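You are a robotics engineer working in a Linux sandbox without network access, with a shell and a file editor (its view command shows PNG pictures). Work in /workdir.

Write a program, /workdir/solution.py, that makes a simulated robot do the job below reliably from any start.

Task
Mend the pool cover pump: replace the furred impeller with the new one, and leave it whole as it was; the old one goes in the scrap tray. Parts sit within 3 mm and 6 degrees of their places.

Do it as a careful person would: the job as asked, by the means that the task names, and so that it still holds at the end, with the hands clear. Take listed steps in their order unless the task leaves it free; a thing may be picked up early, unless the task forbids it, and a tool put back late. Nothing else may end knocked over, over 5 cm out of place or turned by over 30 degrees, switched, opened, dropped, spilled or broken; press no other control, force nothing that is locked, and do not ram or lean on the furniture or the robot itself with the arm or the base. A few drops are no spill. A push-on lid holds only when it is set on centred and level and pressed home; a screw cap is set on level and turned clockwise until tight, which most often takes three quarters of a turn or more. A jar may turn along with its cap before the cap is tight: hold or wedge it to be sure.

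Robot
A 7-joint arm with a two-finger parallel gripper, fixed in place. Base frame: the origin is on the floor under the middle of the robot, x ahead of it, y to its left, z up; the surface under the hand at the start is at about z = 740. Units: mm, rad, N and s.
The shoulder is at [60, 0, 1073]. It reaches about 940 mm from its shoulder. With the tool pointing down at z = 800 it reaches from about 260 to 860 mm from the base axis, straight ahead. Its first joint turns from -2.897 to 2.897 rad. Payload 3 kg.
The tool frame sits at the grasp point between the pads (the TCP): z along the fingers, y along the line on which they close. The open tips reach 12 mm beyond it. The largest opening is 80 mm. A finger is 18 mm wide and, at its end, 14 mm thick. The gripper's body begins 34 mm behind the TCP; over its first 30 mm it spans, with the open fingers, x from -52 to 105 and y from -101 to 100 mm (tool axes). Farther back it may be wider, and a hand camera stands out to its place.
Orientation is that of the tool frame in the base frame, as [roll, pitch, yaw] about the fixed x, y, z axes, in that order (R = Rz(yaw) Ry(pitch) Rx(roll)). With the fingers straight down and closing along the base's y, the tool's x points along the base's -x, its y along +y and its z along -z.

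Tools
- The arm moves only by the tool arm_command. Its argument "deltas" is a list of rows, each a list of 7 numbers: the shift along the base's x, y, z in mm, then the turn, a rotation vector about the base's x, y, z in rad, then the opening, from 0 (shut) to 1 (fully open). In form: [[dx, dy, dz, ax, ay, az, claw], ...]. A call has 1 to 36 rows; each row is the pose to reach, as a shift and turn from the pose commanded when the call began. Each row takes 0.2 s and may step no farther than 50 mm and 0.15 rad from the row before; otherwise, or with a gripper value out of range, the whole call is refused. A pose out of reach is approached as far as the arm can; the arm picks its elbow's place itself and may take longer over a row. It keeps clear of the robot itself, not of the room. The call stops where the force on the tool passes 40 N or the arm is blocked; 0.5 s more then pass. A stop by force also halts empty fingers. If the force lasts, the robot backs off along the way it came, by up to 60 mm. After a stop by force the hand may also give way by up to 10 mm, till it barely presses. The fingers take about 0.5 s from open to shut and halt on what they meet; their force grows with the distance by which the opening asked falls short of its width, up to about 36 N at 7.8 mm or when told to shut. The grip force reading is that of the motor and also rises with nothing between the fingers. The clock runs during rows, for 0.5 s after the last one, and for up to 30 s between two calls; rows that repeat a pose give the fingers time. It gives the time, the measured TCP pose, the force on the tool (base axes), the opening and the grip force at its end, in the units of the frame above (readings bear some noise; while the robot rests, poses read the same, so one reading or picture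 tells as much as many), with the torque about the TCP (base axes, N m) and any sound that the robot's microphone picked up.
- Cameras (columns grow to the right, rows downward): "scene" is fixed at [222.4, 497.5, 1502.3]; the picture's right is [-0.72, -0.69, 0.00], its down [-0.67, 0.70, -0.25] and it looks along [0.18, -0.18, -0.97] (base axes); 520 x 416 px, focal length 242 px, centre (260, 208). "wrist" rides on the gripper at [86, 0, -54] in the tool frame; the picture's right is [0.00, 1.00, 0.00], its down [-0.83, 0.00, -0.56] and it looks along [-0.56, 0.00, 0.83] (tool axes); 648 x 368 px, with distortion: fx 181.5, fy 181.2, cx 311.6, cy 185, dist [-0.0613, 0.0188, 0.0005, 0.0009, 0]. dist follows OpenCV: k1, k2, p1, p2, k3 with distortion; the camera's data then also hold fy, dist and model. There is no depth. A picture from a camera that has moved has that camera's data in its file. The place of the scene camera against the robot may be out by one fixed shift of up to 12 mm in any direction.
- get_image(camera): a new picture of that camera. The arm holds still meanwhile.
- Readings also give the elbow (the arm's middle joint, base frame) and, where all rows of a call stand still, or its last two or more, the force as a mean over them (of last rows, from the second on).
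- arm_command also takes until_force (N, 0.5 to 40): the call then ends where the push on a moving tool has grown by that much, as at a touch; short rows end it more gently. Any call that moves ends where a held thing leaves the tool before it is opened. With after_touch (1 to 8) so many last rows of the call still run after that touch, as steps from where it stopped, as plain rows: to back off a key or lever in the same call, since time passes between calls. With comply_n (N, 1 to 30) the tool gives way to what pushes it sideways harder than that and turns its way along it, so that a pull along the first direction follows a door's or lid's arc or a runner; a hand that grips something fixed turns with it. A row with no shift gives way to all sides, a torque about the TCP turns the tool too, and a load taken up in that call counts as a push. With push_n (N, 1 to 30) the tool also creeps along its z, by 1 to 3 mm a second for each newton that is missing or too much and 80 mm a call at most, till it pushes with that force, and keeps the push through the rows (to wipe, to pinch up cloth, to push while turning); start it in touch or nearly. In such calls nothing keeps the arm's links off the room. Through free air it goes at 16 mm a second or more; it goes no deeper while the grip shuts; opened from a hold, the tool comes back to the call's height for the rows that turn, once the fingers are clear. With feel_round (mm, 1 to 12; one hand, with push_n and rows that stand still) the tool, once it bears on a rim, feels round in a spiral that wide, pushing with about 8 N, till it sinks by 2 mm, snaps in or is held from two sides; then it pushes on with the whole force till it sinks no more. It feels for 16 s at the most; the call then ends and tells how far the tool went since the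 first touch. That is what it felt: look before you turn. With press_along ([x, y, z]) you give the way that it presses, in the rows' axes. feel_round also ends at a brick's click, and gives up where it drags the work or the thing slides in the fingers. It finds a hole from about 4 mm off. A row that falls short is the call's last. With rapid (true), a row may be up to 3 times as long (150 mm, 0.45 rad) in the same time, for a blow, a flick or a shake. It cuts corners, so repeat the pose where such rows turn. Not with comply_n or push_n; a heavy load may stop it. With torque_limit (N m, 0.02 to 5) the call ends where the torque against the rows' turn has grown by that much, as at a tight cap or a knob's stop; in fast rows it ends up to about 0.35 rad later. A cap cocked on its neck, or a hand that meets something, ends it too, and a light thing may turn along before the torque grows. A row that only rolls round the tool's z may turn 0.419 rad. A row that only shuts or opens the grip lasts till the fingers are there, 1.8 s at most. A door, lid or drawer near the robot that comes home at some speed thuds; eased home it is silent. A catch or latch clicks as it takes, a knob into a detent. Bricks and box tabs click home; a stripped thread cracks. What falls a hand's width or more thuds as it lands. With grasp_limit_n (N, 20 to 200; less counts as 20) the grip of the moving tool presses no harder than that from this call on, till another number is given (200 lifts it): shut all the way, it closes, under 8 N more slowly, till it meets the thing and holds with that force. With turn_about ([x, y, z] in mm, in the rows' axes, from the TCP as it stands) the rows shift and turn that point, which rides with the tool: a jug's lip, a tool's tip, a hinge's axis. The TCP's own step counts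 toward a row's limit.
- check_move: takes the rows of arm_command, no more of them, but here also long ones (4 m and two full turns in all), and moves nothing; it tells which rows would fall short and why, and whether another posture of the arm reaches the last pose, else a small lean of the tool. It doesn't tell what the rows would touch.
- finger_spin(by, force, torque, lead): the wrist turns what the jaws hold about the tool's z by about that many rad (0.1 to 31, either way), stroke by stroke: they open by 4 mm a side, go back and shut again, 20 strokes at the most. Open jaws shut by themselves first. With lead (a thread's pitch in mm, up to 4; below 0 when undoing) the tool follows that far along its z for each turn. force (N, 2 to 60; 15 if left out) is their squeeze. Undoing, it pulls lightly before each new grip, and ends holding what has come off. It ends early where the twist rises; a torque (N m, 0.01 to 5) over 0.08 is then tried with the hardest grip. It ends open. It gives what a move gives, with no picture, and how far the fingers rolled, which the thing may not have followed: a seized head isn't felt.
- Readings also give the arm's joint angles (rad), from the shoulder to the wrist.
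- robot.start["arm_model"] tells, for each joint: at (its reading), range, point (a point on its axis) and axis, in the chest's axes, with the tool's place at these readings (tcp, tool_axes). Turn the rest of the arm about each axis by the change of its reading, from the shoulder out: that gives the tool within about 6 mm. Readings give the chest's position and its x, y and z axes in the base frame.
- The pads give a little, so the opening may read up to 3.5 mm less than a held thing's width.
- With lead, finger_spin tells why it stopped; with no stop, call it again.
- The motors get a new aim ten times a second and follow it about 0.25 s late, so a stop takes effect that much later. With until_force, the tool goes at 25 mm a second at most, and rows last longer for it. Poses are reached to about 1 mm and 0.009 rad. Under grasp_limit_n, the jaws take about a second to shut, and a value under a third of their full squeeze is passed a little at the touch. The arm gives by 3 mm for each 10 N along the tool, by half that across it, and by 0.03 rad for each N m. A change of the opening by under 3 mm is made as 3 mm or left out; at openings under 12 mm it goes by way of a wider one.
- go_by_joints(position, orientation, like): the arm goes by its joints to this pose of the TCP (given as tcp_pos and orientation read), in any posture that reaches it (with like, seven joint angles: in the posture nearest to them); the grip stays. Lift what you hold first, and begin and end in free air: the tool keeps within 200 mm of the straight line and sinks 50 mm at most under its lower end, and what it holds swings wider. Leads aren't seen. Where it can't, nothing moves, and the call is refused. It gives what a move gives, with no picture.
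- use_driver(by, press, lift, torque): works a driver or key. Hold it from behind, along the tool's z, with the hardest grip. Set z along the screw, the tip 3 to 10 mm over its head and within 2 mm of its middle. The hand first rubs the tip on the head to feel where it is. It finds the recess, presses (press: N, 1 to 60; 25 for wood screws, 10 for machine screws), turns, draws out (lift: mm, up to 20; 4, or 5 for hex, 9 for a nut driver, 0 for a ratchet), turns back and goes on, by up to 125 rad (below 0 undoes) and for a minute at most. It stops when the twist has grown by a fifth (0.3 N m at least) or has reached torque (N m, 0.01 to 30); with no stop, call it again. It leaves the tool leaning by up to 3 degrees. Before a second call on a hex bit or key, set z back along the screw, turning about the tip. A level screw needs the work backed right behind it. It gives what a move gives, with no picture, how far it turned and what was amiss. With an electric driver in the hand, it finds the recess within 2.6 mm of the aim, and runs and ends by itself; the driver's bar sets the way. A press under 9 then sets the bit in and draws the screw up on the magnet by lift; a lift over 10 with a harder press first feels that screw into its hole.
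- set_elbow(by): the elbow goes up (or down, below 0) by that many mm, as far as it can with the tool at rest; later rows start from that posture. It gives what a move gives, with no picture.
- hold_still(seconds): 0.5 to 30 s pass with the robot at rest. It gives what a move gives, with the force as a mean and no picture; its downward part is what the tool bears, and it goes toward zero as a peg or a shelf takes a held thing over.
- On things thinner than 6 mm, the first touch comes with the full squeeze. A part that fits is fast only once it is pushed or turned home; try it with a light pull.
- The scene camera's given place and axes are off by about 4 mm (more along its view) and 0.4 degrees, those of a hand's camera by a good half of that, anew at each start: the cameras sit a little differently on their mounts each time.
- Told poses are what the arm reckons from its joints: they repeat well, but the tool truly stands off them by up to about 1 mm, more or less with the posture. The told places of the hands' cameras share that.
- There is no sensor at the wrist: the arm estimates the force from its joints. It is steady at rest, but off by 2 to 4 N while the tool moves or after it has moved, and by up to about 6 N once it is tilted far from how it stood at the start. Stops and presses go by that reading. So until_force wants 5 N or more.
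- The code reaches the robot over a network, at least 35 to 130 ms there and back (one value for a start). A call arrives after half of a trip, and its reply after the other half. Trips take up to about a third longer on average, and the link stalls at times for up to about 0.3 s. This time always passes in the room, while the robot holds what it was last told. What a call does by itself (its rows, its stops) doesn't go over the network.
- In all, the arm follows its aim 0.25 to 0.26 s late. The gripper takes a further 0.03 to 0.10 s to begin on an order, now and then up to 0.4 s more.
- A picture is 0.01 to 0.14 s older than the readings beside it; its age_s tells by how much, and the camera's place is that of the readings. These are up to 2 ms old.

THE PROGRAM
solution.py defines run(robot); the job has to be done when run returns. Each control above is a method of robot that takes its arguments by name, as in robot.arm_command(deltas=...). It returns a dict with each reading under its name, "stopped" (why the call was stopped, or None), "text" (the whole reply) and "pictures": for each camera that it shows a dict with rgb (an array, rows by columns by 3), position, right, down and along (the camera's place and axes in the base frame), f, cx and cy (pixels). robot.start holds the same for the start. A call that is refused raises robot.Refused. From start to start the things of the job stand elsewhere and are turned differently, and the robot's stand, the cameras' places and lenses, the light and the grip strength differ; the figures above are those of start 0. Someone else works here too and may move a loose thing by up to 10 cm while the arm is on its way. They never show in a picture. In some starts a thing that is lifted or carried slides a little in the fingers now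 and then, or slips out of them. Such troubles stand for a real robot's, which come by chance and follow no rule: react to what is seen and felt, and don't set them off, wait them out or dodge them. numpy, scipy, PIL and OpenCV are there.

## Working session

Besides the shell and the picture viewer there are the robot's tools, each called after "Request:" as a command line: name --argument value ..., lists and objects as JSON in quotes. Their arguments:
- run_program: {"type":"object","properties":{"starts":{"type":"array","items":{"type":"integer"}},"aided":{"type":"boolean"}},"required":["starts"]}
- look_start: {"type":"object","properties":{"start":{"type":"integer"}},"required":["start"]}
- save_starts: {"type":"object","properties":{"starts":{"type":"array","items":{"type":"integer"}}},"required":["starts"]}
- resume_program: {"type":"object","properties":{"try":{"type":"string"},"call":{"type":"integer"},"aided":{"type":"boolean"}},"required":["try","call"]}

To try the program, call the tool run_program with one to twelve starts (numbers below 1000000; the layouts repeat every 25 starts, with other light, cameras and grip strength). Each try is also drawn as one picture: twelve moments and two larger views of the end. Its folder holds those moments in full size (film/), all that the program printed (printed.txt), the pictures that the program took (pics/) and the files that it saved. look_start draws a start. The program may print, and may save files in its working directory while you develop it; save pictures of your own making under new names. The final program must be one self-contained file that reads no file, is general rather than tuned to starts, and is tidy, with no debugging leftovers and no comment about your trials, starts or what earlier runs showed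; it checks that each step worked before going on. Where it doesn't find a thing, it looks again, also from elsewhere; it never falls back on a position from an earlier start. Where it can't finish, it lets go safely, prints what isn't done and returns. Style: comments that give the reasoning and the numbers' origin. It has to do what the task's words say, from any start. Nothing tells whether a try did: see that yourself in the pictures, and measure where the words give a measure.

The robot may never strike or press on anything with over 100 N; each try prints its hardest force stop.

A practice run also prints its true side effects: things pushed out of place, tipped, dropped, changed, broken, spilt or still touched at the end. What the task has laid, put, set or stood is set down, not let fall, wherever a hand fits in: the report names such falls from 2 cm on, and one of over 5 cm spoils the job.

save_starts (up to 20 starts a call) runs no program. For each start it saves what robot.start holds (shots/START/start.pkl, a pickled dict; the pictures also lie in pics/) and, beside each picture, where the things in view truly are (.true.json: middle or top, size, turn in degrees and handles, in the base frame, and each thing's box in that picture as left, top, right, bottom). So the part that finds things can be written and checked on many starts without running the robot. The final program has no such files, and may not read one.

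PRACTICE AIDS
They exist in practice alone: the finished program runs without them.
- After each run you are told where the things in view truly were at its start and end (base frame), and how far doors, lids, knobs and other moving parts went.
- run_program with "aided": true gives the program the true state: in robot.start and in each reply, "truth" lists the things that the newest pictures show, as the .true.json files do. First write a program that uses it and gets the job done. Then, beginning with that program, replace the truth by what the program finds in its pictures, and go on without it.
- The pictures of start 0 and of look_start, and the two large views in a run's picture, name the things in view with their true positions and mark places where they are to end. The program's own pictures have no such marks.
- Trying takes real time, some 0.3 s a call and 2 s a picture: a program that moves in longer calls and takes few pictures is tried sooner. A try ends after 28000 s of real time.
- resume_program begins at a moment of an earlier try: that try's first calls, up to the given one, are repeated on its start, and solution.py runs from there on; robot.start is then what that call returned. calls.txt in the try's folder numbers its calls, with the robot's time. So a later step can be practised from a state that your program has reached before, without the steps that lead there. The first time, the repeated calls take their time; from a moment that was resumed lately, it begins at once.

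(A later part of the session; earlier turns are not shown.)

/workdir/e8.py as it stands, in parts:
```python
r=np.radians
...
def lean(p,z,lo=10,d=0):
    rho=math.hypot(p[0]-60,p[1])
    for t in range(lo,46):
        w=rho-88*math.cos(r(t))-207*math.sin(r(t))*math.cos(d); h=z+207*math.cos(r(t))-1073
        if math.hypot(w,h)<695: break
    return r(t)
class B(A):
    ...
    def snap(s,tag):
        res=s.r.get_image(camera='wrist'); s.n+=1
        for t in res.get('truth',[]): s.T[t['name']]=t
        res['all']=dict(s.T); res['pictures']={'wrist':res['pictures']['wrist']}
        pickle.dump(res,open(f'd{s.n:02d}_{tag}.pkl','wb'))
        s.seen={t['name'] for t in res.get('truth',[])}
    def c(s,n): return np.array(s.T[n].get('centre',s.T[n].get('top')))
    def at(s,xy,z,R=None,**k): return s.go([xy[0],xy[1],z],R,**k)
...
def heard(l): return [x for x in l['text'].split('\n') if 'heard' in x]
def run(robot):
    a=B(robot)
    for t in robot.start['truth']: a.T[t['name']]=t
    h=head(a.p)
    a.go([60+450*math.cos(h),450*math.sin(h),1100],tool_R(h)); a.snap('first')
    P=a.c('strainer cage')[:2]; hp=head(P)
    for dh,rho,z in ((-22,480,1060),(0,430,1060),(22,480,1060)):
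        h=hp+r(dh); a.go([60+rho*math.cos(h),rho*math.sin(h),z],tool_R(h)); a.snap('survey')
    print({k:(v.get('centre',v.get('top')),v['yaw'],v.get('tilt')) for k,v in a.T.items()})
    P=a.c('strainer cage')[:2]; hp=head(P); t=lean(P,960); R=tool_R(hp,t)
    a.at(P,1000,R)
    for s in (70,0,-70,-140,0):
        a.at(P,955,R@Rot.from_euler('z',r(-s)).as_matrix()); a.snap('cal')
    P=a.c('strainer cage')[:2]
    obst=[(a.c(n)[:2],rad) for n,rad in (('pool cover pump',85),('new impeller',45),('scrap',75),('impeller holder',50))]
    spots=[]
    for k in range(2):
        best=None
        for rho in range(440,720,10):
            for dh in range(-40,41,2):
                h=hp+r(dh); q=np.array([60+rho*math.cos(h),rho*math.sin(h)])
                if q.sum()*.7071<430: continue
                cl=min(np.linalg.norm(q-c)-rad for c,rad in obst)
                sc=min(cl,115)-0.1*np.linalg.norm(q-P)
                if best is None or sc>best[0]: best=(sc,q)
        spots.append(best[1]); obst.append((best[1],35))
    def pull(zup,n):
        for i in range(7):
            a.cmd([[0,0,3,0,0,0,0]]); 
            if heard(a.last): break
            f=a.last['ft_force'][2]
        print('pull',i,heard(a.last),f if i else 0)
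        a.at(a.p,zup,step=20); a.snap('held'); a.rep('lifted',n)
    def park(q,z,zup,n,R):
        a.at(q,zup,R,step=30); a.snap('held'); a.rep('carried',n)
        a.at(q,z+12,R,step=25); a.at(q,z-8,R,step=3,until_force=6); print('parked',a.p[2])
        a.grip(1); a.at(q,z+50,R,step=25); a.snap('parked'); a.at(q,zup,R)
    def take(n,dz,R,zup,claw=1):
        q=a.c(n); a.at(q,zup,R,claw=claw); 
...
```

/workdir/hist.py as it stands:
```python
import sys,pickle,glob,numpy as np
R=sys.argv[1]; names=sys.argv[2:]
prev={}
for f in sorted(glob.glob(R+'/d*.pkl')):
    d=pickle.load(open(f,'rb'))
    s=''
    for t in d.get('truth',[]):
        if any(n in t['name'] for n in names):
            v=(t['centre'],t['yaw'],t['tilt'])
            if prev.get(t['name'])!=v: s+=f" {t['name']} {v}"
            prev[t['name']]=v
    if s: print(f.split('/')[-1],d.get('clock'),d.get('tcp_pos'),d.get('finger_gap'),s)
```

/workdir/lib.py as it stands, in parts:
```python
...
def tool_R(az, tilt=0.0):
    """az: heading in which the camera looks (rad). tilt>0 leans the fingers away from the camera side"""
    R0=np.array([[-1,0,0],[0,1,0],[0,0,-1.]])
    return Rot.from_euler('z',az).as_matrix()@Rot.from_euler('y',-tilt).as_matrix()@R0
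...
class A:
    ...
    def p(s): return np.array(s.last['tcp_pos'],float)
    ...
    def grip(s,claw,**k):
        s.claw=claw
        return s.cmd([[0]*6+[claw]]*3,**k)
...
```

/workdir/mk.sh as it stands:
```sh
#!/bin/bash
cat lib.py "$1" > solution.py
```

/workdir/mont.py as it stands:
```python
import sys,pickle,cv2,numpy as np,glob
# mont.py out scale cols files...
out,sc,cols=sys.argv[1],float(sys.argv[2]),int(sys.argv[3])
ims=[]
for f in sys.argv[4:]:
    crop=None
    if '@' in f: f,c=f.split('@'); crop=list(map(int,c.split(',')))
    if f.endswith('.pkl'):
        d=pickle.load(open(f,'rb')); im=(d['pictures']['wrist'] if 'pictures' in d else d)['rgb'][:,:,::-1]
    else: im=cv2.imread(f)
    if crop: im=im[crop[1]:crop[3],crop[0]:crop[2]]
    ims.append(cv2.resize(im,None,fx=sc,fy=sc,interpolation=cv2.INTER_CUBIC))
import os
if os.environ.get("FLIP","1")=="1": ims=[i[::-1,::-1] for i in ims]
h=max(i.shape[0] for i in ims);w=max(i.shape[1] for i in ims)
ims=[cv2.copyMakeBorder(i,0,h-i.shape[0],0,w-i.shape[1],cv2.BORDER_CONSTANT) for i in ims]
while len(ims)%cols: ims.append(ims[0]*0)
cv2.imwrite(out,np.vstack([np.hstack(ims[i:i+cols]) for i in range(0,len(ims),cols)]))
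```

View /workdir/runs/011_start1/film.png

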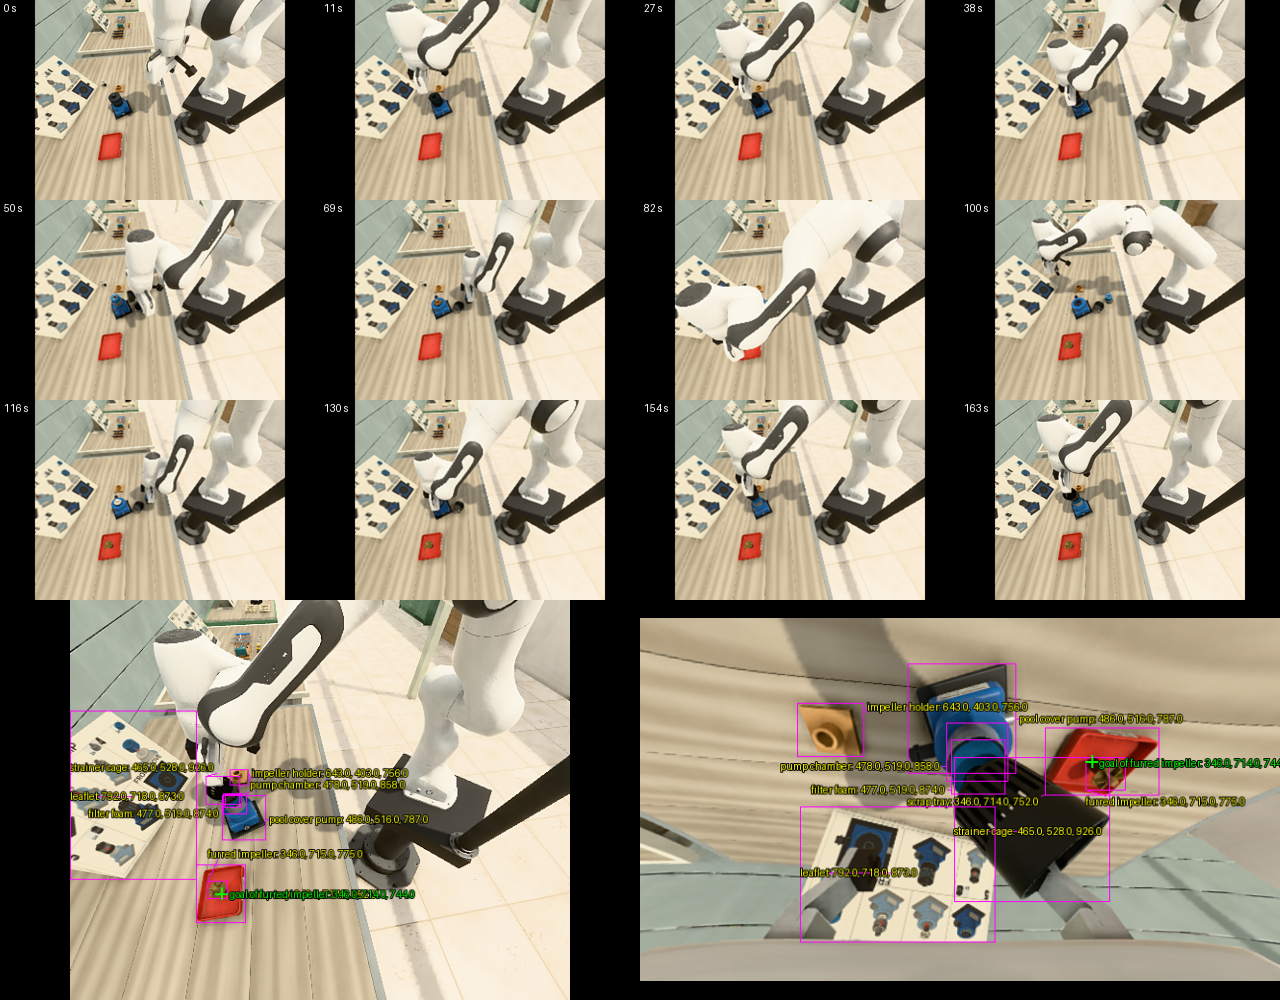

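```bash
cd /workdir; python3 - <<'E'
s=open('e8.py').read()
head=s[:s.index('def run')]
head=head.replace("res['all']=dict(s.T);","res['all']=dict(s.T); res['last']={k:v for k,v in s.last.items() if k not in('pictures',)};")
open('lib2.py','w').write(head)
open('e9.py','w').write(head+'''
def run(robot):
    a=B(robot)
    for t in robot.start['truth']: a.T[t['name']]=t
    P=a.c('strainer cage')[:2]; hp=head(P); t=lean(P,980); R=tool_R(hp,t)
    a.at(P,1000,R); a.at(P,950,R); a.snap('hover'); P=a.c('strainer cage')[:2]
    def st(tag,n):
        l=a.last; a.snap('held'); t=a.T[n]
        print(tag,l['clock'],np.round(a.c(n)-a.p,0),t['tilt'],'gap',l['finger_gap'],l['grip_force'],(l['stopped'] or '')[:90],heard(l))
        return l['finger_gap']>5
    n='strainer cage'
    for k in range(3):
        a.at(P,925,R,claw=.6); a.at(P,909,R,step=5); a.grip(0); st('grip',n)
        a.at(P,925,R,step=2); ok=st('up',n)
        for i in range(3):
            if ok: a.at(P,935-10*(i%2),R,step=2); ok=st('mv',n)
        a.at(P,900,R,step=3,until_force=6); a.grip(.6)
    a.at(P,960,R)
    n='new impeller'
    for k in range(5):
        N=a.c(n)
        a.at(N,920,tool_R(head(N),lean(N,900)),claw=.8); a.at(N,850); a.snap('hover'); N=a.c(n)
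        if a.T[n]['tilt']>20: break
        y=r(a.T[n]['yaw'])+r(90); d=(y-head(N)+r(30))%r(60)-r(30); R=tool_R(head(N)+d,lean(N,900,d=d))
        a.at(N,830,R); a.at(N,N[2]+13,R,step=8); a.grip(0); st('grip',n); z=a.p[2]
        a.at(N,z+12,R,step=4); ok=st('up',n)
        for i in range(4):
            if ok: a.at(N[:2]-np.array([40,40])*(1-i%2),z+12,R,step=10); ok=st('mv',n)
        if ok: a.at(a.p,z-5,R,step=3,until_force=6)
        a.grip(.8); a.at(a.p,850); a.snap('after')
''')
E
./mk.sh e9.py
```

```text
(no output)
```

Request:
run_program --starts '[7,8,20]' --aided true

```text
start 7: the program ran to its end; ended at 156 s after 151 calls; force stops 0; side effects: none; picture: runs/012_start7/film.png
truly, at the start (base frame, mm): pool cover pump middle [620.0, 564.0, 787.0], turned -22.0 degrees; new impeller middle [552.0, 287.0, 770.0], turned -34.0 degrees; filter foam middle [611.0, 567.0, 874.0], turned -22.0 degrees; pump chamber middle [611.0, 567.0, 858.0], turned -22.0 degrees; strainer cage middle [611.0, 567.0, 871.0], turned -22.0 degrees; scrap top [311.0, 679.0, 744.0], turned -45.0 degrees
truly, at the end (base frame, mm): pool cover pump middle [620.0, 564.0, 787.0], turned -22.0 degrees; new impeller middle [553.0, 288.0, 771.0], turned -33.0 degrees; strainer cage middle [612.0, 567.0, 872.0], turned -20.0 degrees; scrap top [311.0, 679.0, 744.0], turned -45.0 degrees; impeller holder middle [608.0, 368.0, 756.0], turned -45.0 degrees
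grip 8.5 [ -0.  -0. -38.] 0 gap 20.9 27.0  []
up 10.8 [  0.  -1. -39.] 0 gap 20.9 26.7  ['heard: pop']
mv 12.7 [  0.   0. -39.] 0 gap 20.9 26.9  []
mv 14.5 [ -0.   0. -39.] 1 gap 20.9 27.5  []
mv 16.4 [ -1.   0. -38.] 1 gap 20.9 27.5  []
grip 24.3 [ -0.   0. -39.] 1 gap 20.9 27.1  []
up 26.6 [  0.   0. -39.] 1 gap 20.9 27.0  []
mv 28.5 [  1.  -0. -40.] 1 gap 20.9 26.7  []
mv 30.2 [  0.   0. -39.] 1 gap 20.9 26.6  []
mv 32.1 [  0.  -0. -40.] 1 gap 20.9 26.5  []
grip 39.7 [  1.   0. -39.] 1 gap 20.9 26.9  []
up 41.8 [  1.   0. -39.] 1 gap 20.9 27.4  []
mv 43.9 [  1.   0. -40.] 0 gap 20.9 26.7  []
mv 45.6 [  1.   0. -40.] 1 gap 20.9 26.6  []
mv 47.5 [  1.   1. -39.] 1 gap 20.9 26.3  []
grip 60.5 [ -0.  -0. -12.] 0 gap 41.0 26.6  []
up 62.0 [ -1.  -1. -12.] 0 gap 41.0 27.1  []
mv 63.8 [ -1.  -0. -12.] 0 gap 41.0 27.4  []
mv 65.7 [ -0.   0. -13.] 0 gap 41.0 26.8  []
mv 67.6 [ -0.  -0. -12.] 0 gap 41.0 27.2  []
mv 69.5 [ -0.  -0. -12.] 0 gap 41.0 27.2  []
grip 81.0 [  0.   1. -13.] 0 gap 41.0 26.4  []
up 82.5 [  1.   1. -14.] 0 gap 41.0 27.0  []
mv 84.4 [  0.   1. -14.] 0 gap 41.0 27.2  []
mv 86.3 [  0.   2. -14.] 0 gap 41.0 26.6  []
mv 88.2 [  0.   1. -13.] 0 gap 41.0 26.9  []
mv 90.1 [  0.   1. -13.] 0 gap 41.0 26.9  []
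grip 102.1 [  0.   0. -13.] 1 gap 41.0 27.2  []
up 103.6 [ -0.   0. -25.] 0 gap 40.7 25.2  []
mv 105.5 [ -1.   0. -25.] 0 gap 40.3 25.9  []
mv 107.3 [ -0.  -0. -24.] 0 gap 40.7 25.8  []
mv 109.2 [ -0.   0. -25.] 0 gap 40.3 25.4  []
mv 111.1 [ -0.  -0. -24.] 0 gap 40.3 25.6  []
grip 121.9 [ -0.   0. -13.] 0 gap 41.0 26.9  []
up 123.4 [  1.   0. -14.] 0 gap 41.0 27.3  []
mv 125.2 [  0.   1. -13.] 0 gap 41.0 26.8  []
mv 127.1 [  1.   1. -14.] 0 gap 41.0 27.2  []
mv 129.0 [  0.  -0. -14.] 0 gap 41.0 27.5  []
mv 130.9 [  0.   1. -14.] 0 gap 41.0 27.3  []
grip 142.6 [ -1.  -1. -13.] 1 gap 41.0 27.6  []
up 144.1 [ -0.  -1. -12.] 1 gap 41.0 27.2  []
mv 146.0 [  0.  -1. -13.] 1 gap 41.0 27.5  []
mv 147.8 [ -1.  -0. -13.] 1 gap 41.0 26.7  []
mv 149.7 [  0.  -1. -13.] 1 gap 41.0 26.9  []
mv 151.6 [ -0.  -0. -13.] 1 gap 41.0 27.4  []

start 8: the program ran to its end; ended at 161 s after 151 calls; force stops 0; side effects: none; picture: runs/012_start8/film.png
truly, at the start (base frame, mm): pool cover pump middle [452.0, 600.0, 787.0], turned -73.0 degrees; new impeller middle [738.0, 428.0, 770.0], turned -120.0 degrees; filter foam middle [449.0, 608.0, 874.0], turned -73.0 degrees; strainer cage middle [449.0, 608.0, 871.0], turned -73.0 degrees; scrap top [311.0, 750.0, 744.0], turned -45.0 degrees
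truly, at the end (base frame, mm): pool cover pump middle [452.0, 599.0, 787.0], turned -73.0 degrees; new impeller middle [742.0, 430.0, 771.0], turned -119.0 degrees; impeller holder middle [608.0, 439.0, 756.0], turned -45.0 degrees; leaflet middle [718.0, 791.0, 873.0], turned -49.0 degrees
grip 9.9 [  1.   0. -39.] 0 gap 20.9 33.5  []
up 12.3 [  0.  -0. -40.] 0 gap 20.9 32.5  ['heard: pop']
mv 14.2 [  0.  -0. -39.] 0 gap 20.9 32.6  []
mv 16.0 [ -0.   0. -39.] 0 gap 20.9 33.4  []
mv 17.9 [  0.   0. -39.] 0 gap 20.9 32.5  []
grip 26.0 [ -0.  -1. -39.] 1 gap 20.9 32.7  []
up 28.2 [ -1.  -0. -39.] 1 gap 20.9 32.5  []
mv 30.1 [ -1.  -1. -40.] 1 gap 20.9 32.7  []
mv 31.9 [  0.   0. -39.] 1 gap 20.9 33.0  []
mv 33.7 [ -0.   0. -39.] 1 gap 20.9 32.4  []
grip 41.8 [ -0.  -0. -40.] 0 gap 20.9 33.0  ['heard: snap']
up 43.9 [  0.   0. -40.] 0 gap 20.9 32.8  ['heard: pop']
mv 45.9 [ -0.  -1. -40.] 0 gap 20.9 33.2  []
mv 47.8 [ -0.   0. -41.] 0 gap 20.9 33.0  []
mv 49.8 [  0.  -0. -40.] 0 gap 20.9 33.4  []
grip 62.6 [ -0.   0. -12.] 1 gap 40.9 32.5  []
up 64.1 [  0.   0. -13.] 1 gap 40.9 33.2  []
mv 66.1 [  0.   0. -12.] 1 gap 40.9 33.4  []
mv 68.2 [  1.   1. -12.] 1 gap 40.9 33.2  []
mv 70.2 [  1.  -0. -13.] 1 gap 40.9 33.6  []
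mv 72.2 [  0.   0. -13.] 1 gap 40.9 33.2  []
grip 83.7 [  0.   0. -13.] 0 gap 40.9 32.9  []
up 85.2 [  0.  -0. -13.] 0 gap 40.9 32.5  []
mv 87.2 [ -1.  -0. -14.] 0 gap 40.9 33.3  []
mv 89.3 [  0.  -0. -14.] 0 gap 40.9 32.5  []
mv 91.3 [ -0.   0. -14.] 1 gap 40.9 33.0  []
mv 93.3 [  1.  -1. -13.] 0 gap 40.9 33.1  []
grip 104.6 [  0.   1. -13.] 1 gap 40.9 33.1  []
up 106.2 [  0.   0. -14.] 1 gap 40.9 33.1  []
mv 108.1 [  0.   0. -14.] 1 gap 40.9 33.2  []
mv 110.2 [  1.  -0. -13.] 1 gap 40.9 32.6  []
mv 112.2 [  1.   0. -13.] 1 gap 40.9 33.5  []
mv 114.2 [  1.  -0. -14.] 1 gap 40.9 32.2  []
grip 125.8 [ -0.   0. -13.] 0 gap 40.9 33.0  []
up 127.4 [ -0.   0. -14.] 0 gap 40.9 33.4  []
mv 129.5 [ -0.  -1. -13.] 0 gap 40.9 32.9  []
mv 131.6 [ -0.  -0. -14.] 0 gap 40.9 33.0  []
mv 133.6 [  0.   0. -13.] 0 gap 40.9 33.0  []
mv 135.5 [ -0.   0. -14.] 0 gap 40.9 33.3  []
grip 147.1 [  0.  -0. -13.] 0 gap 40.9 32.8  []
up 148.7 [  0.  -0. -13.] 0 gap 40.9 33.4  []
mv 150.6 [ -1.   0. -13.] 1 gap 40.9 32.7  []
mv 152.6 [ -0.  -0. -14.] 0 gap 40.9 33.0  []
mv 154.5 [ -0.   0. -14.] 1 gap 40.9 32.3  []
mv 156.4 [  0.  -0. -14.] 0 gap 40.9 33.2  []

start 20: the program ran to its end; ended at 92 s after 91 calls; force stops 0; side effects: none; picture: runs/012_start20/film.png
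truly, at the start (base frame, mm): pool cover pump middle [459.0, 660.0, 787.0], turned -40.0 degrees; new impeller middle [674.0, 399.0, 770.0], turned -108.0 degrees; filter foam middle [452.0, 666.0, 874.0], turned -40.0 degrees; strainer cage middle [452.0, 666.0, 871.0], turned -40.0 degrees; scrap top [382.0, 820.0, 744.0], turned -45.0 degrees
truly, at the end (base frame, mm): pool cover pump middle [459.0, 660.0, 787.0], turned -40.0 degrees; new impeller middle [674.0, 323.0, 771.0], turned -114.0 degrees; strainer cage middle [452.0, 666.0, 872.0], turned -37.0 degrees; scrap top [382.0, 820.0, 744.0], turned -45.0 degrees; impeller holder middle [679.0, 509.0, 756.0], turned -45.0 degrees; leaflet middle [765.0, 837.0, 873.0], turned -54.0 degrees
grip 7.1 [ -1.   0. -37.] 0 gap 21.0 32.8  []
up 9.5 [ -0.  -0. -38.] 1 gap 21.0 32.9  ['heard: pop']
mv 11.3 [  0.  -0. -38.] 1 gap 21.0 33.3  []
mv 13.1 [ -0.  -0. -38.] 1 gap 21.0 32.7  []
mv 14.9 [ -0.  -0. -38.] 1 gap 21.0 32.8  []
grip 22.6 [ -1.  -0. -37.] 1 gap 21.0 33.2  []
up 24.9 [ -1.   0. -38.] 0 gap 21.0 33.1  []
mv 26.5 [  0.   0. -37.] 1 gap 21.0 32.8  []
mv 28.1 [ -1.   0. -38.] 0 gap 21.0 32.8  []
mv 29.9 [ -0.   0. -37.] 0 gap 21.0 33.2  []
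grip 37.6 [ -0.   0. -38.] 1 gap 20.8 32.8  []
up 39.8 [  0.   0. -38.] 1 gap 20.8 33.1  []
mv 41.6 [ -0.  -0. -38.] 2 gap 20.8 32.9  []
mv 43.5 [ -0.   0. -39.] 1 gap 20.8 32.8  []
mv 45.3 [ -1.   0. -38.] 1 gap 20.8 33.1  []
grip 57.6 [ -1.   0. -12.] 1 gap 41.0 33.2  []
up 59.0 [ -1.   0. -13.] 1 gap 41.0 32.8  []
mv 60.8 [ -0.   0. -13.] 1 gap 41.0 33.1  []
mv 62.6 [ -1.  -0. -12.] 1 gap 41.0 32.4  []
mv 64.4 [ -1.  -0. -13.] 1 gap 41.0 33.5  []
mv 66.2 [ -1.   0. -12.] 1 gap 41.0 33.4  []
grip 76.8 [ -0.  -0. -12.] 0 gap 41.0 33.1  []
up 78.2 [ -1.   0. -13.] 1 gap 41.0 33.3  []
mv 80.0 [ -0.  -0. -12.] 0 gap 41.0 33.2  []
mv 81.8 [ -0.   0. -13.] 0 gap 41.0 33.2  []
mv 83.6 [ -0.   0. -12.] 1 gap 41.0 33.0  []
mv 85.5 [ -0.   0. -12.] 0 gap 41.0 33.0  []
```

```bash
cd /workdir; for s in 7 8 20; do echo == $s; cut -c1-190 runs/012_start$s/printed.txt; done
```

```text
== 7
grip 8.5 [ -0.  -0. -38.] 0 gap 20.9 27.0  []
up 10.8 [  0.  -1. -39.] 0 gap 20.9 26.7  ['heard: pop']
mv 12.7 [  0.   0. -39.] 0 gap 20.9 26.9  []
mv 14.5 [ -0.   0. -39.] 1 gap 20.9 27.5  []
mv 16.4 [ -1.   0. -38.] 1 gap 20.9 27.5  []
grip 24.3 [ -0.   0. -39.] 1 gap 20.9 27.1  []
up 26.6 [  0.   0. -39.] 1 gap 20.9 27.0  []
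mv 28.5 [  1.  -0. -40.] 1 gap 20.9 26.7  []
mv 30.2 [  0.   0. -39.] 1 gap 20.9 26.6  []
mv 32.1 [  0.  -0. -40.] 1 gap 20.9 26.5  []
grip 39.7 [  1.   0. -39.] 1 gap 20.9 26.9  []
up 41.8 [  1.   0. -39.] 1 gap 20.9 27.4  []
mv 43.9 [  1.   0. -40.] 0 gap 20.9 26.7  []
mv 45.6 [  1.   0. -40.] 1 gap 20.9 26.6  []
mv 47.5 [  1.   1. -39.] 1 gap 20.9 26.3  []
grip 60.5 [ -0.  -0. -12.] 0 gap 41.0 26.6  []
up 62.0 [ -1.  -1. -12.] 0 gap 41.0 27.1  []
mv 63.8 [ -1.  -0. -12.] 0 gap 41.0 27.4  []
mv 65.7 [ -0.   0. -13.] 0 gap 41.0 26.8  []
mv 67.6 [ -0.  -0. -12.] 0 gap 41.0 27.2  []
mv 69.5 [ -0.  -0. -12.] 0 gap 41.0 27.2  []
grip 81.0 [  0.   1. -13.] 0 gap 41.0 26.4  []
up 82.5 [  1.   1. -14.] 0 gap 41.0 27.0  []
mv 84.4 [  0.   1. -14.] 0 gap 41.0 27.2  []
mv 86.3 [  0.   2. -14.] 0 gap 41.0 26.6  []
mv 88.2 [  0.   1. -13.] 0 gap 41.0 26.9  []
mv 90.1 [  0.   1. -13.] 0 gap 41.0 26.9  []
grip 102.1 [  0.   0. -13.] 1 gap 41.0 27.2  []
up 103.6 [ -0.   0. -25.] 0 gap 40.7 25.2  []
mv 105.5 [ -1.   0. -25.] 0 gap 40.3 25.9  []
mv 107.3 [ -0.  -0. -24.] 0 gap 40.7 25.8  []
mv 109.2 [ -0.   0. -25.] 0 gap 40.3 25.4  []
mv 111.1 [ -0.  -0. -24.] 0 gap 40.3 25.6  []
grip 121.9 [ -0.   0. -13.] 0 gap 41.0 26.9  []
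up 123.4 [  1.   0. -14.] 0 gap 41.0 27.3  []
mv 125.2 [  0.   1. -13.] 0 gap 41.0 26.8  []
mv 127.1 [  1.   1. -14.] 0 gap 41.0 27.2  []
mv 129.0 [  0.  -0. -14.] 0 gap 41.0 27.5  []
mv 130.9 [  0.   1. -14.] 0 gap 41.0 27.3  []
grip 142.6 [ -1.  -1. -13.] 1 gap 41.0 27.6  []
up 144.1 [ -0.  -1. -12.] 1 gap 41.0 27.2  []
mv 146.0 [  0.  -1. -13.] 1 gap 41.0 27.5  []
mv 147.8 [ -1.  -0. -13.] 1 gap 41.0 26.7  []
mv 149.7 [  0.  -1. -13.] 1 gap 41.0 26.9  []
mv 151.6 [ -0.  -0. -13.] 1 gap 41.0 27.4  []
== 8
grip 9.9 [  1.   0. -39.] 0 gap 20.9 33.5  []
up 12.3 [  0.  -0. -40.] 0 gap 20.9 32.5  ['heard: pop']
mv 14.2 [  0.  -0. -39.] 0 gap 20.9 32.6  []
mv 16.0 [ -0.   0. -39.] 0 gap 20.9 33.4  []
mv 17.9 [  0.   0. -39.] 0 gap 20.9 32.5  []
grip 26.0 [ -0.  -1. -39.] 1 gap 20.9 32.7  []
up 28.2 [ -1.  -0. -39.] 1 gap 20.9 32.5  []
mv 30.1 [ -1.  -1. -40.] 1 gap 20.9 32.7  []
mv 31.9 [  0.   0. -39.] 1 gap 20.9 33.0  []
mv 33.7 [ -0.   0. -39.] 1 gap 20.9 32.4  []
grip 41.8 [ -0.  -0. -40.] 0 gap 20.9 33.0  ['heard: snap']
up 43.9 [  0.   0. -40.] 0 gap 20.9 32.8  ['heard: pop']
mv 45.9 [ -0.  -1. -40.] 0 gap 20.9 33.2  []
mv 47.8 [ -0.   0. -41.] 0 gap 20.9 33.0  []
mv 49.8 [  0.  -0. -40.] 0 gap 20.9 33.4  []
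grip 62.6 [ -0.   0. -12.] 1 gap 40.9 32.5  []
up 64.1 [  0.   0. -13.] 1 gap 40.9 33.2  []
mv 66.1 [  0.   0. -12.] 1 gap 40.9 33.4  []
mv 68.2 [  1.   1. -12.] 1 gap 40.9 33.2  []
mv 70.2 [  1.  -0. -13.] 1 gap 40.9 33.6  []
mv 72.2 [  0.   0. -13.] 1 gap 40.9 33.2  []
grip 83.7 [  0.   0. -13.] 0 gap 40.9 32.9  []
up 85.2 [  0.  -0. -13.] 0 gap 40.9 32.5  []
mv 87.2 [ -1.  -0. -14.] 0 gap 40.9 33.3  []
mv 89.3 [  0.  -0. -14.] 0 gap 40.9 32.5  []
mv 91.3 [ -0.   0. -14.] 1 gap 40.9 33.0  []
mv 93.3 [  1.  -1. -13.] 0 gap 40.9 33.1  []
grip 104.6 [  0.   1. -13.] 1 gap 40.9 33.1  []
up 106.2 [  0.   0. -14.] 1 gap 40.9 33.1  []
mv 108.1 [  0.   0. -14.] 1 gap 40.9 33.2  []
mv 110.2 [  1.  -0. -13.] 1 gap 40.9 32.6  []
mv 112.2 [  1.   0. -13.] 1 gap 40.9 33.5  []
mv 114.2 [  1.  -0. -14.] 1 gap 40.9 32.2  []
grip 125.8 [ -0.   0. -13.] 0 gap 40.9 33.0  []
up 127.4 [ -0.   0. -14.] 0 gap 40.9 33.4  []
mv 129.5 [ -0.  -1. -13.] 0 gap 40.9 32.9  []
mv 131.6 [ -0.  -0. -14.] 0 gap 40.9 33.0  []
mv 133.6 [  0.   0. -13.] 0 gap 40.9 33.0  []
mv 135.5 [ -0.   0. -14.] 0 gap 40.9 33.3  []
grip 147.1 [  0.  -0. -13.] 0 gap 40.9 32.8  []
up 148.7 [  0.  -0. -13.] 0 gap 40.9 33.4  []
mv 150.6 [ -1.   0. -13.] 1 gap 40.9 32.7  []
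mv 152.6 [ -0.  -0. -14.] 0 gap 40.9 33.0  []
mv 154.5 [ -0.   0. -14.] 1 gap 40.9 32.3  []
mv 156.4 [  0.  -0. -14.] 0 gap 40.9 33.2  []
== 20
grip 7.1 [ -1.   0. -37.] 0 gap 21.0 32.8  []
up 9.5 [ -0.  -0. -38.] 1 gap 21.0 32.9  ['heard: pop']
mv 11.3 [  0.  -0. -38.] 1 gap 21.0 33.3  []
mv 13.1 [ -0.  -0. -38.] 1 gap 21.0 32.7  []
mv 14.9 [ -0.  -0. -38.] 1 gap 21.0 32.8  []
grip 22.6 [ -1.  -0. -37.] 1 gap 21.0 33.2  []
up 24.9 [ -1.   0. -38.] 0 gap 21.0 33.1  []
mv 26.5 [  0.   0. -37.] 1 gap 21.0 32.8  []
mv 28.1 [ -1.   0. -38.] 0 gap 21.0 32.8  []
mv 29.9 [ -0.   0. -37.] 0 gap 21.0 33.2  []
grip 37.6 [ -0.   0. -38.] 1 gap 20.8 32.8  []
up 39.8 [  0.   0. -38.] 1 gap 20.8 33.1  []
mv 41.6 [ -0.  -0. -38.] 2 gap 20.8 32.9  []
mv 43.5 [ -0.   0. -39.] 1 gap 20.8 32.8  []
mv 45.3 [ -1.   0. -38.] 1 gap 20.8 33.1  []
grip 57.6 [ -1.   0. -12.] 1 gap 41.0 33.2  []
up 59.0 [ -1.   0. -13.] 1 gap 41.0 32.8  []
mv 60.8 [ -0.   0. -13.] 1 gap 41.0 33.1  []
mv 62.6 [ -1.  -0. -12.] 1 gap 41.0 32.4  []
mv 64.4 [ -1.  -0. -13.] 1 gap 41.0 33.5  []
mv 66.2 [ -1.   0. -12.] 1 gap 41.0 33.4  []
grip 76.8 [ -0.  -0. -12.] 0 gap 41.0 33.1  []
up 78.2 [ -1.   0. -13.] 1 gap 41.0 33.3  []
mv 80.0 [ -0.  -0. -12.] 0 gap 41.0 33.2  []
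mv 81.8 [ -0.   0. -13.] 0 gap 41.0 33.2  []
mv 83.6 [ -0.   0. -12.] 1 gap 41.0 33.0  []
mv 85.5 [ -0.   0. -12.] 0 gap 41.0 33.0  []
```

```bash
cd /workdir; python3 mont.py pics/m.png 1.5 4 runs/011_start1/d13_held.pkl@190,60,440,310 runs/011_start1/d14_parked.pkl@190,60,440,310 runs/011_start1/d38_hover.pkl@190,60,440,310 runs/011_start7/d38_hover.pkl@190,60,440,310 $(ls runs/011_start4/*lying.pkl | sed 's/$/@190,60,440,310/') $(ls runs/011_start13/d2[89]_hover.pkl runs/011_start13/d30_hover.pkl 2>/dev/null| head -1 | sed 's/$/@190,60,440,310/'); ls runs/011_start13/ | tr '\n' ' '
```

```text
calls.txt d01_first.pkl d02_survey.pkl d03_survey.pkl d04_survey.pkl d05_cal.pkl d06_cal.pkl d07_cal.pkl d08_cal.pkl d09_cal.pkl d10_hover.pkl d11_grip.pkl d12_held.pkl d13_held.pkl d14_parked.pkl d15_over.pkl d16_hover.pkl d17_grip.pkl d18_held.pkl d19_held.pkl d20_parked.pkl d21_over.pkl d22_hover.pkl d23_grip.pkl d24_held.pkl d25_held.pkl d26_parked.pkl d27_near.pkl d28_hover.pkl d29_grip.pkl d30_held.pkl d31_held.pkl d32_fitted.pkl d33_hover.pkl d34_grip.pkl d35_held.pkl d36_held.pkl d37_fitted.pkl d38_hover.pkl d39_grip.pkl d40_held.pkl d41_held.pkl d42_fitted.pkl film film.png pics printed.txt solution.py 
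```

View /workdir/pics/m.png

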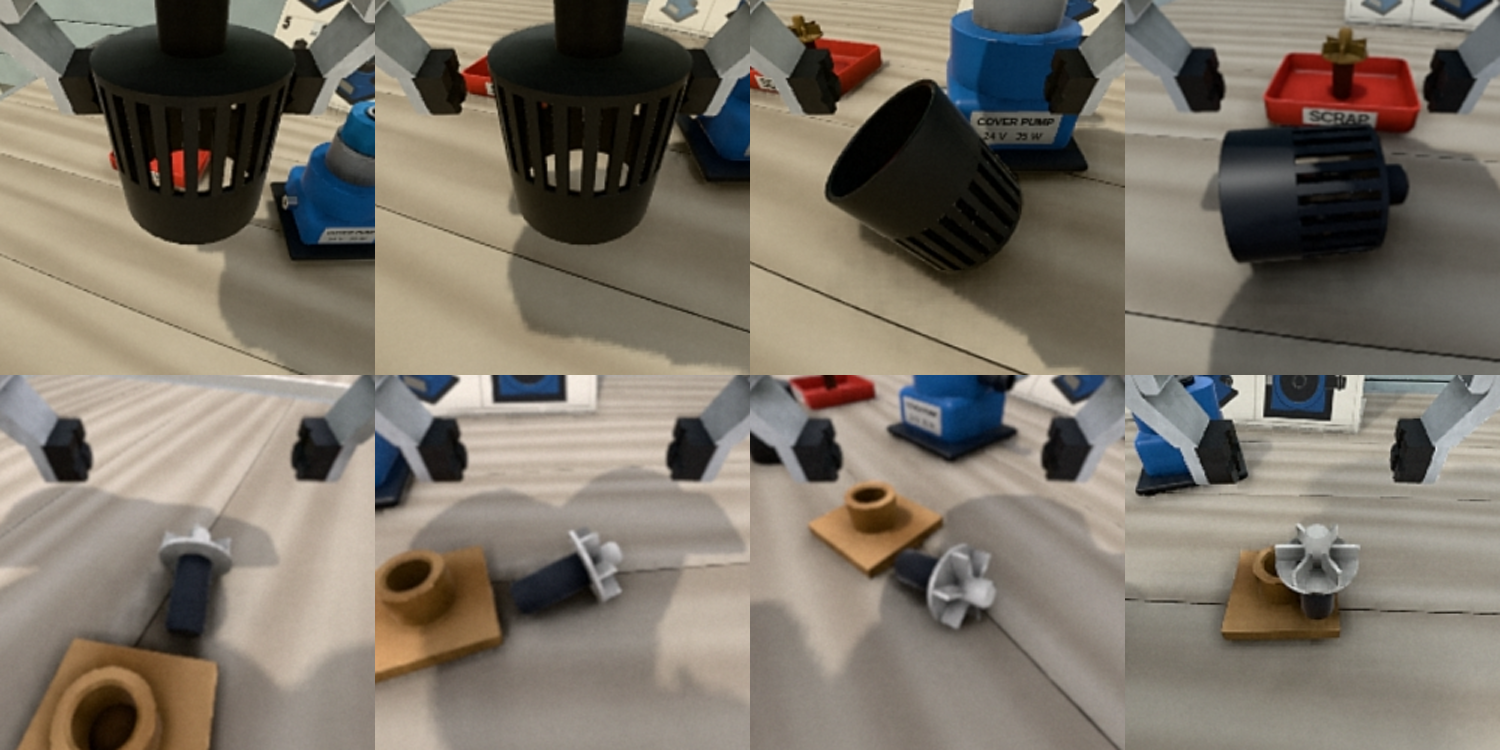

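```bash
cd /workdir; python3 hist.py runs/012_start20 new | tail -5; python3 - <<'E'
import pickle,glob
for f in sorted(glob.glob('/workdir/runs/012_start20/d*.pkl'))[-4:]:
    d=pickle.load(open(f,'rb')); print(f[-14:],d['last']['clock'],d['last']['tcp_pos'],d['last']['finger_gap'],[k for k in d])
print(d['text']); print({k:v for k,v in d['pictures']['wrist'].items() if k!='rgb'})
E
python3 mont.py pics/m.png 0.8 3 $(for s in 1 2 3 4 5 6 7 8 12 13 18 20; do echo runs/011_start$s/d03_survey.pkl; done)
```

```text
d29_held.pkl None None None  new impeller ([674.0, 399.0, 782.0], -109.0, 0)
d30_held.pkl None None None  new impeller ([633.0, 360.0, 783.0], -108.0, 1)
d31_held.pkl None None None  new impeller ([675.0, 399.0, 783.0], -109.0, 0)
d32_after.pkl None None None  new impeller ([674.0, 399.0, 771.0], -109.0, 0)
d33_hover.pkl None None None  new impeller ([674.0, 327.0, 771.0], -114.0, 40)
0/d30_held.pkl 83.6 [633.3, 359.7, 794.9] 41.0 ['stopped', 'text', 'taken', 'truth', 'pictures', 'all', 'last']
0/d31_held.pkl 85.5 [675.1, 398.7, 795.3] 41.0 ['stopped', 'text', 'taken', 'truth', 'pictures', 'all', 'last']
/d32_after.pkl 89.8 [673.7, 398.9, 849.2] 64.0 ['stopped', 'text', 'taken', 'truth', 'pictures', 'all', 'last']
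/d33_hover.pkl 91.8 [674.3, 398.5, 850.4] 64.0 ['stopped', 'text', 'taken', 'truth', 'pictures', 'all', 'last']
taken
{'position': array([594.5, 347.7, 889.6]), 'right': array([-0.5474,  0.8369,  0.0014]), 'down': array([0.6003, 0.3915, 0.6974]), 'along': array([ 0.583 ,  0.3827, -0.7167]), 'f': 181.5, 'cx': 311.6, 'cy': 185.0, 'fy': 181.2, 'dist': array([-0.0613,  0.0188,  0.0005,  0.0009,  0.    ]), 'model': 'radial', 'age_s': 0.017}
```

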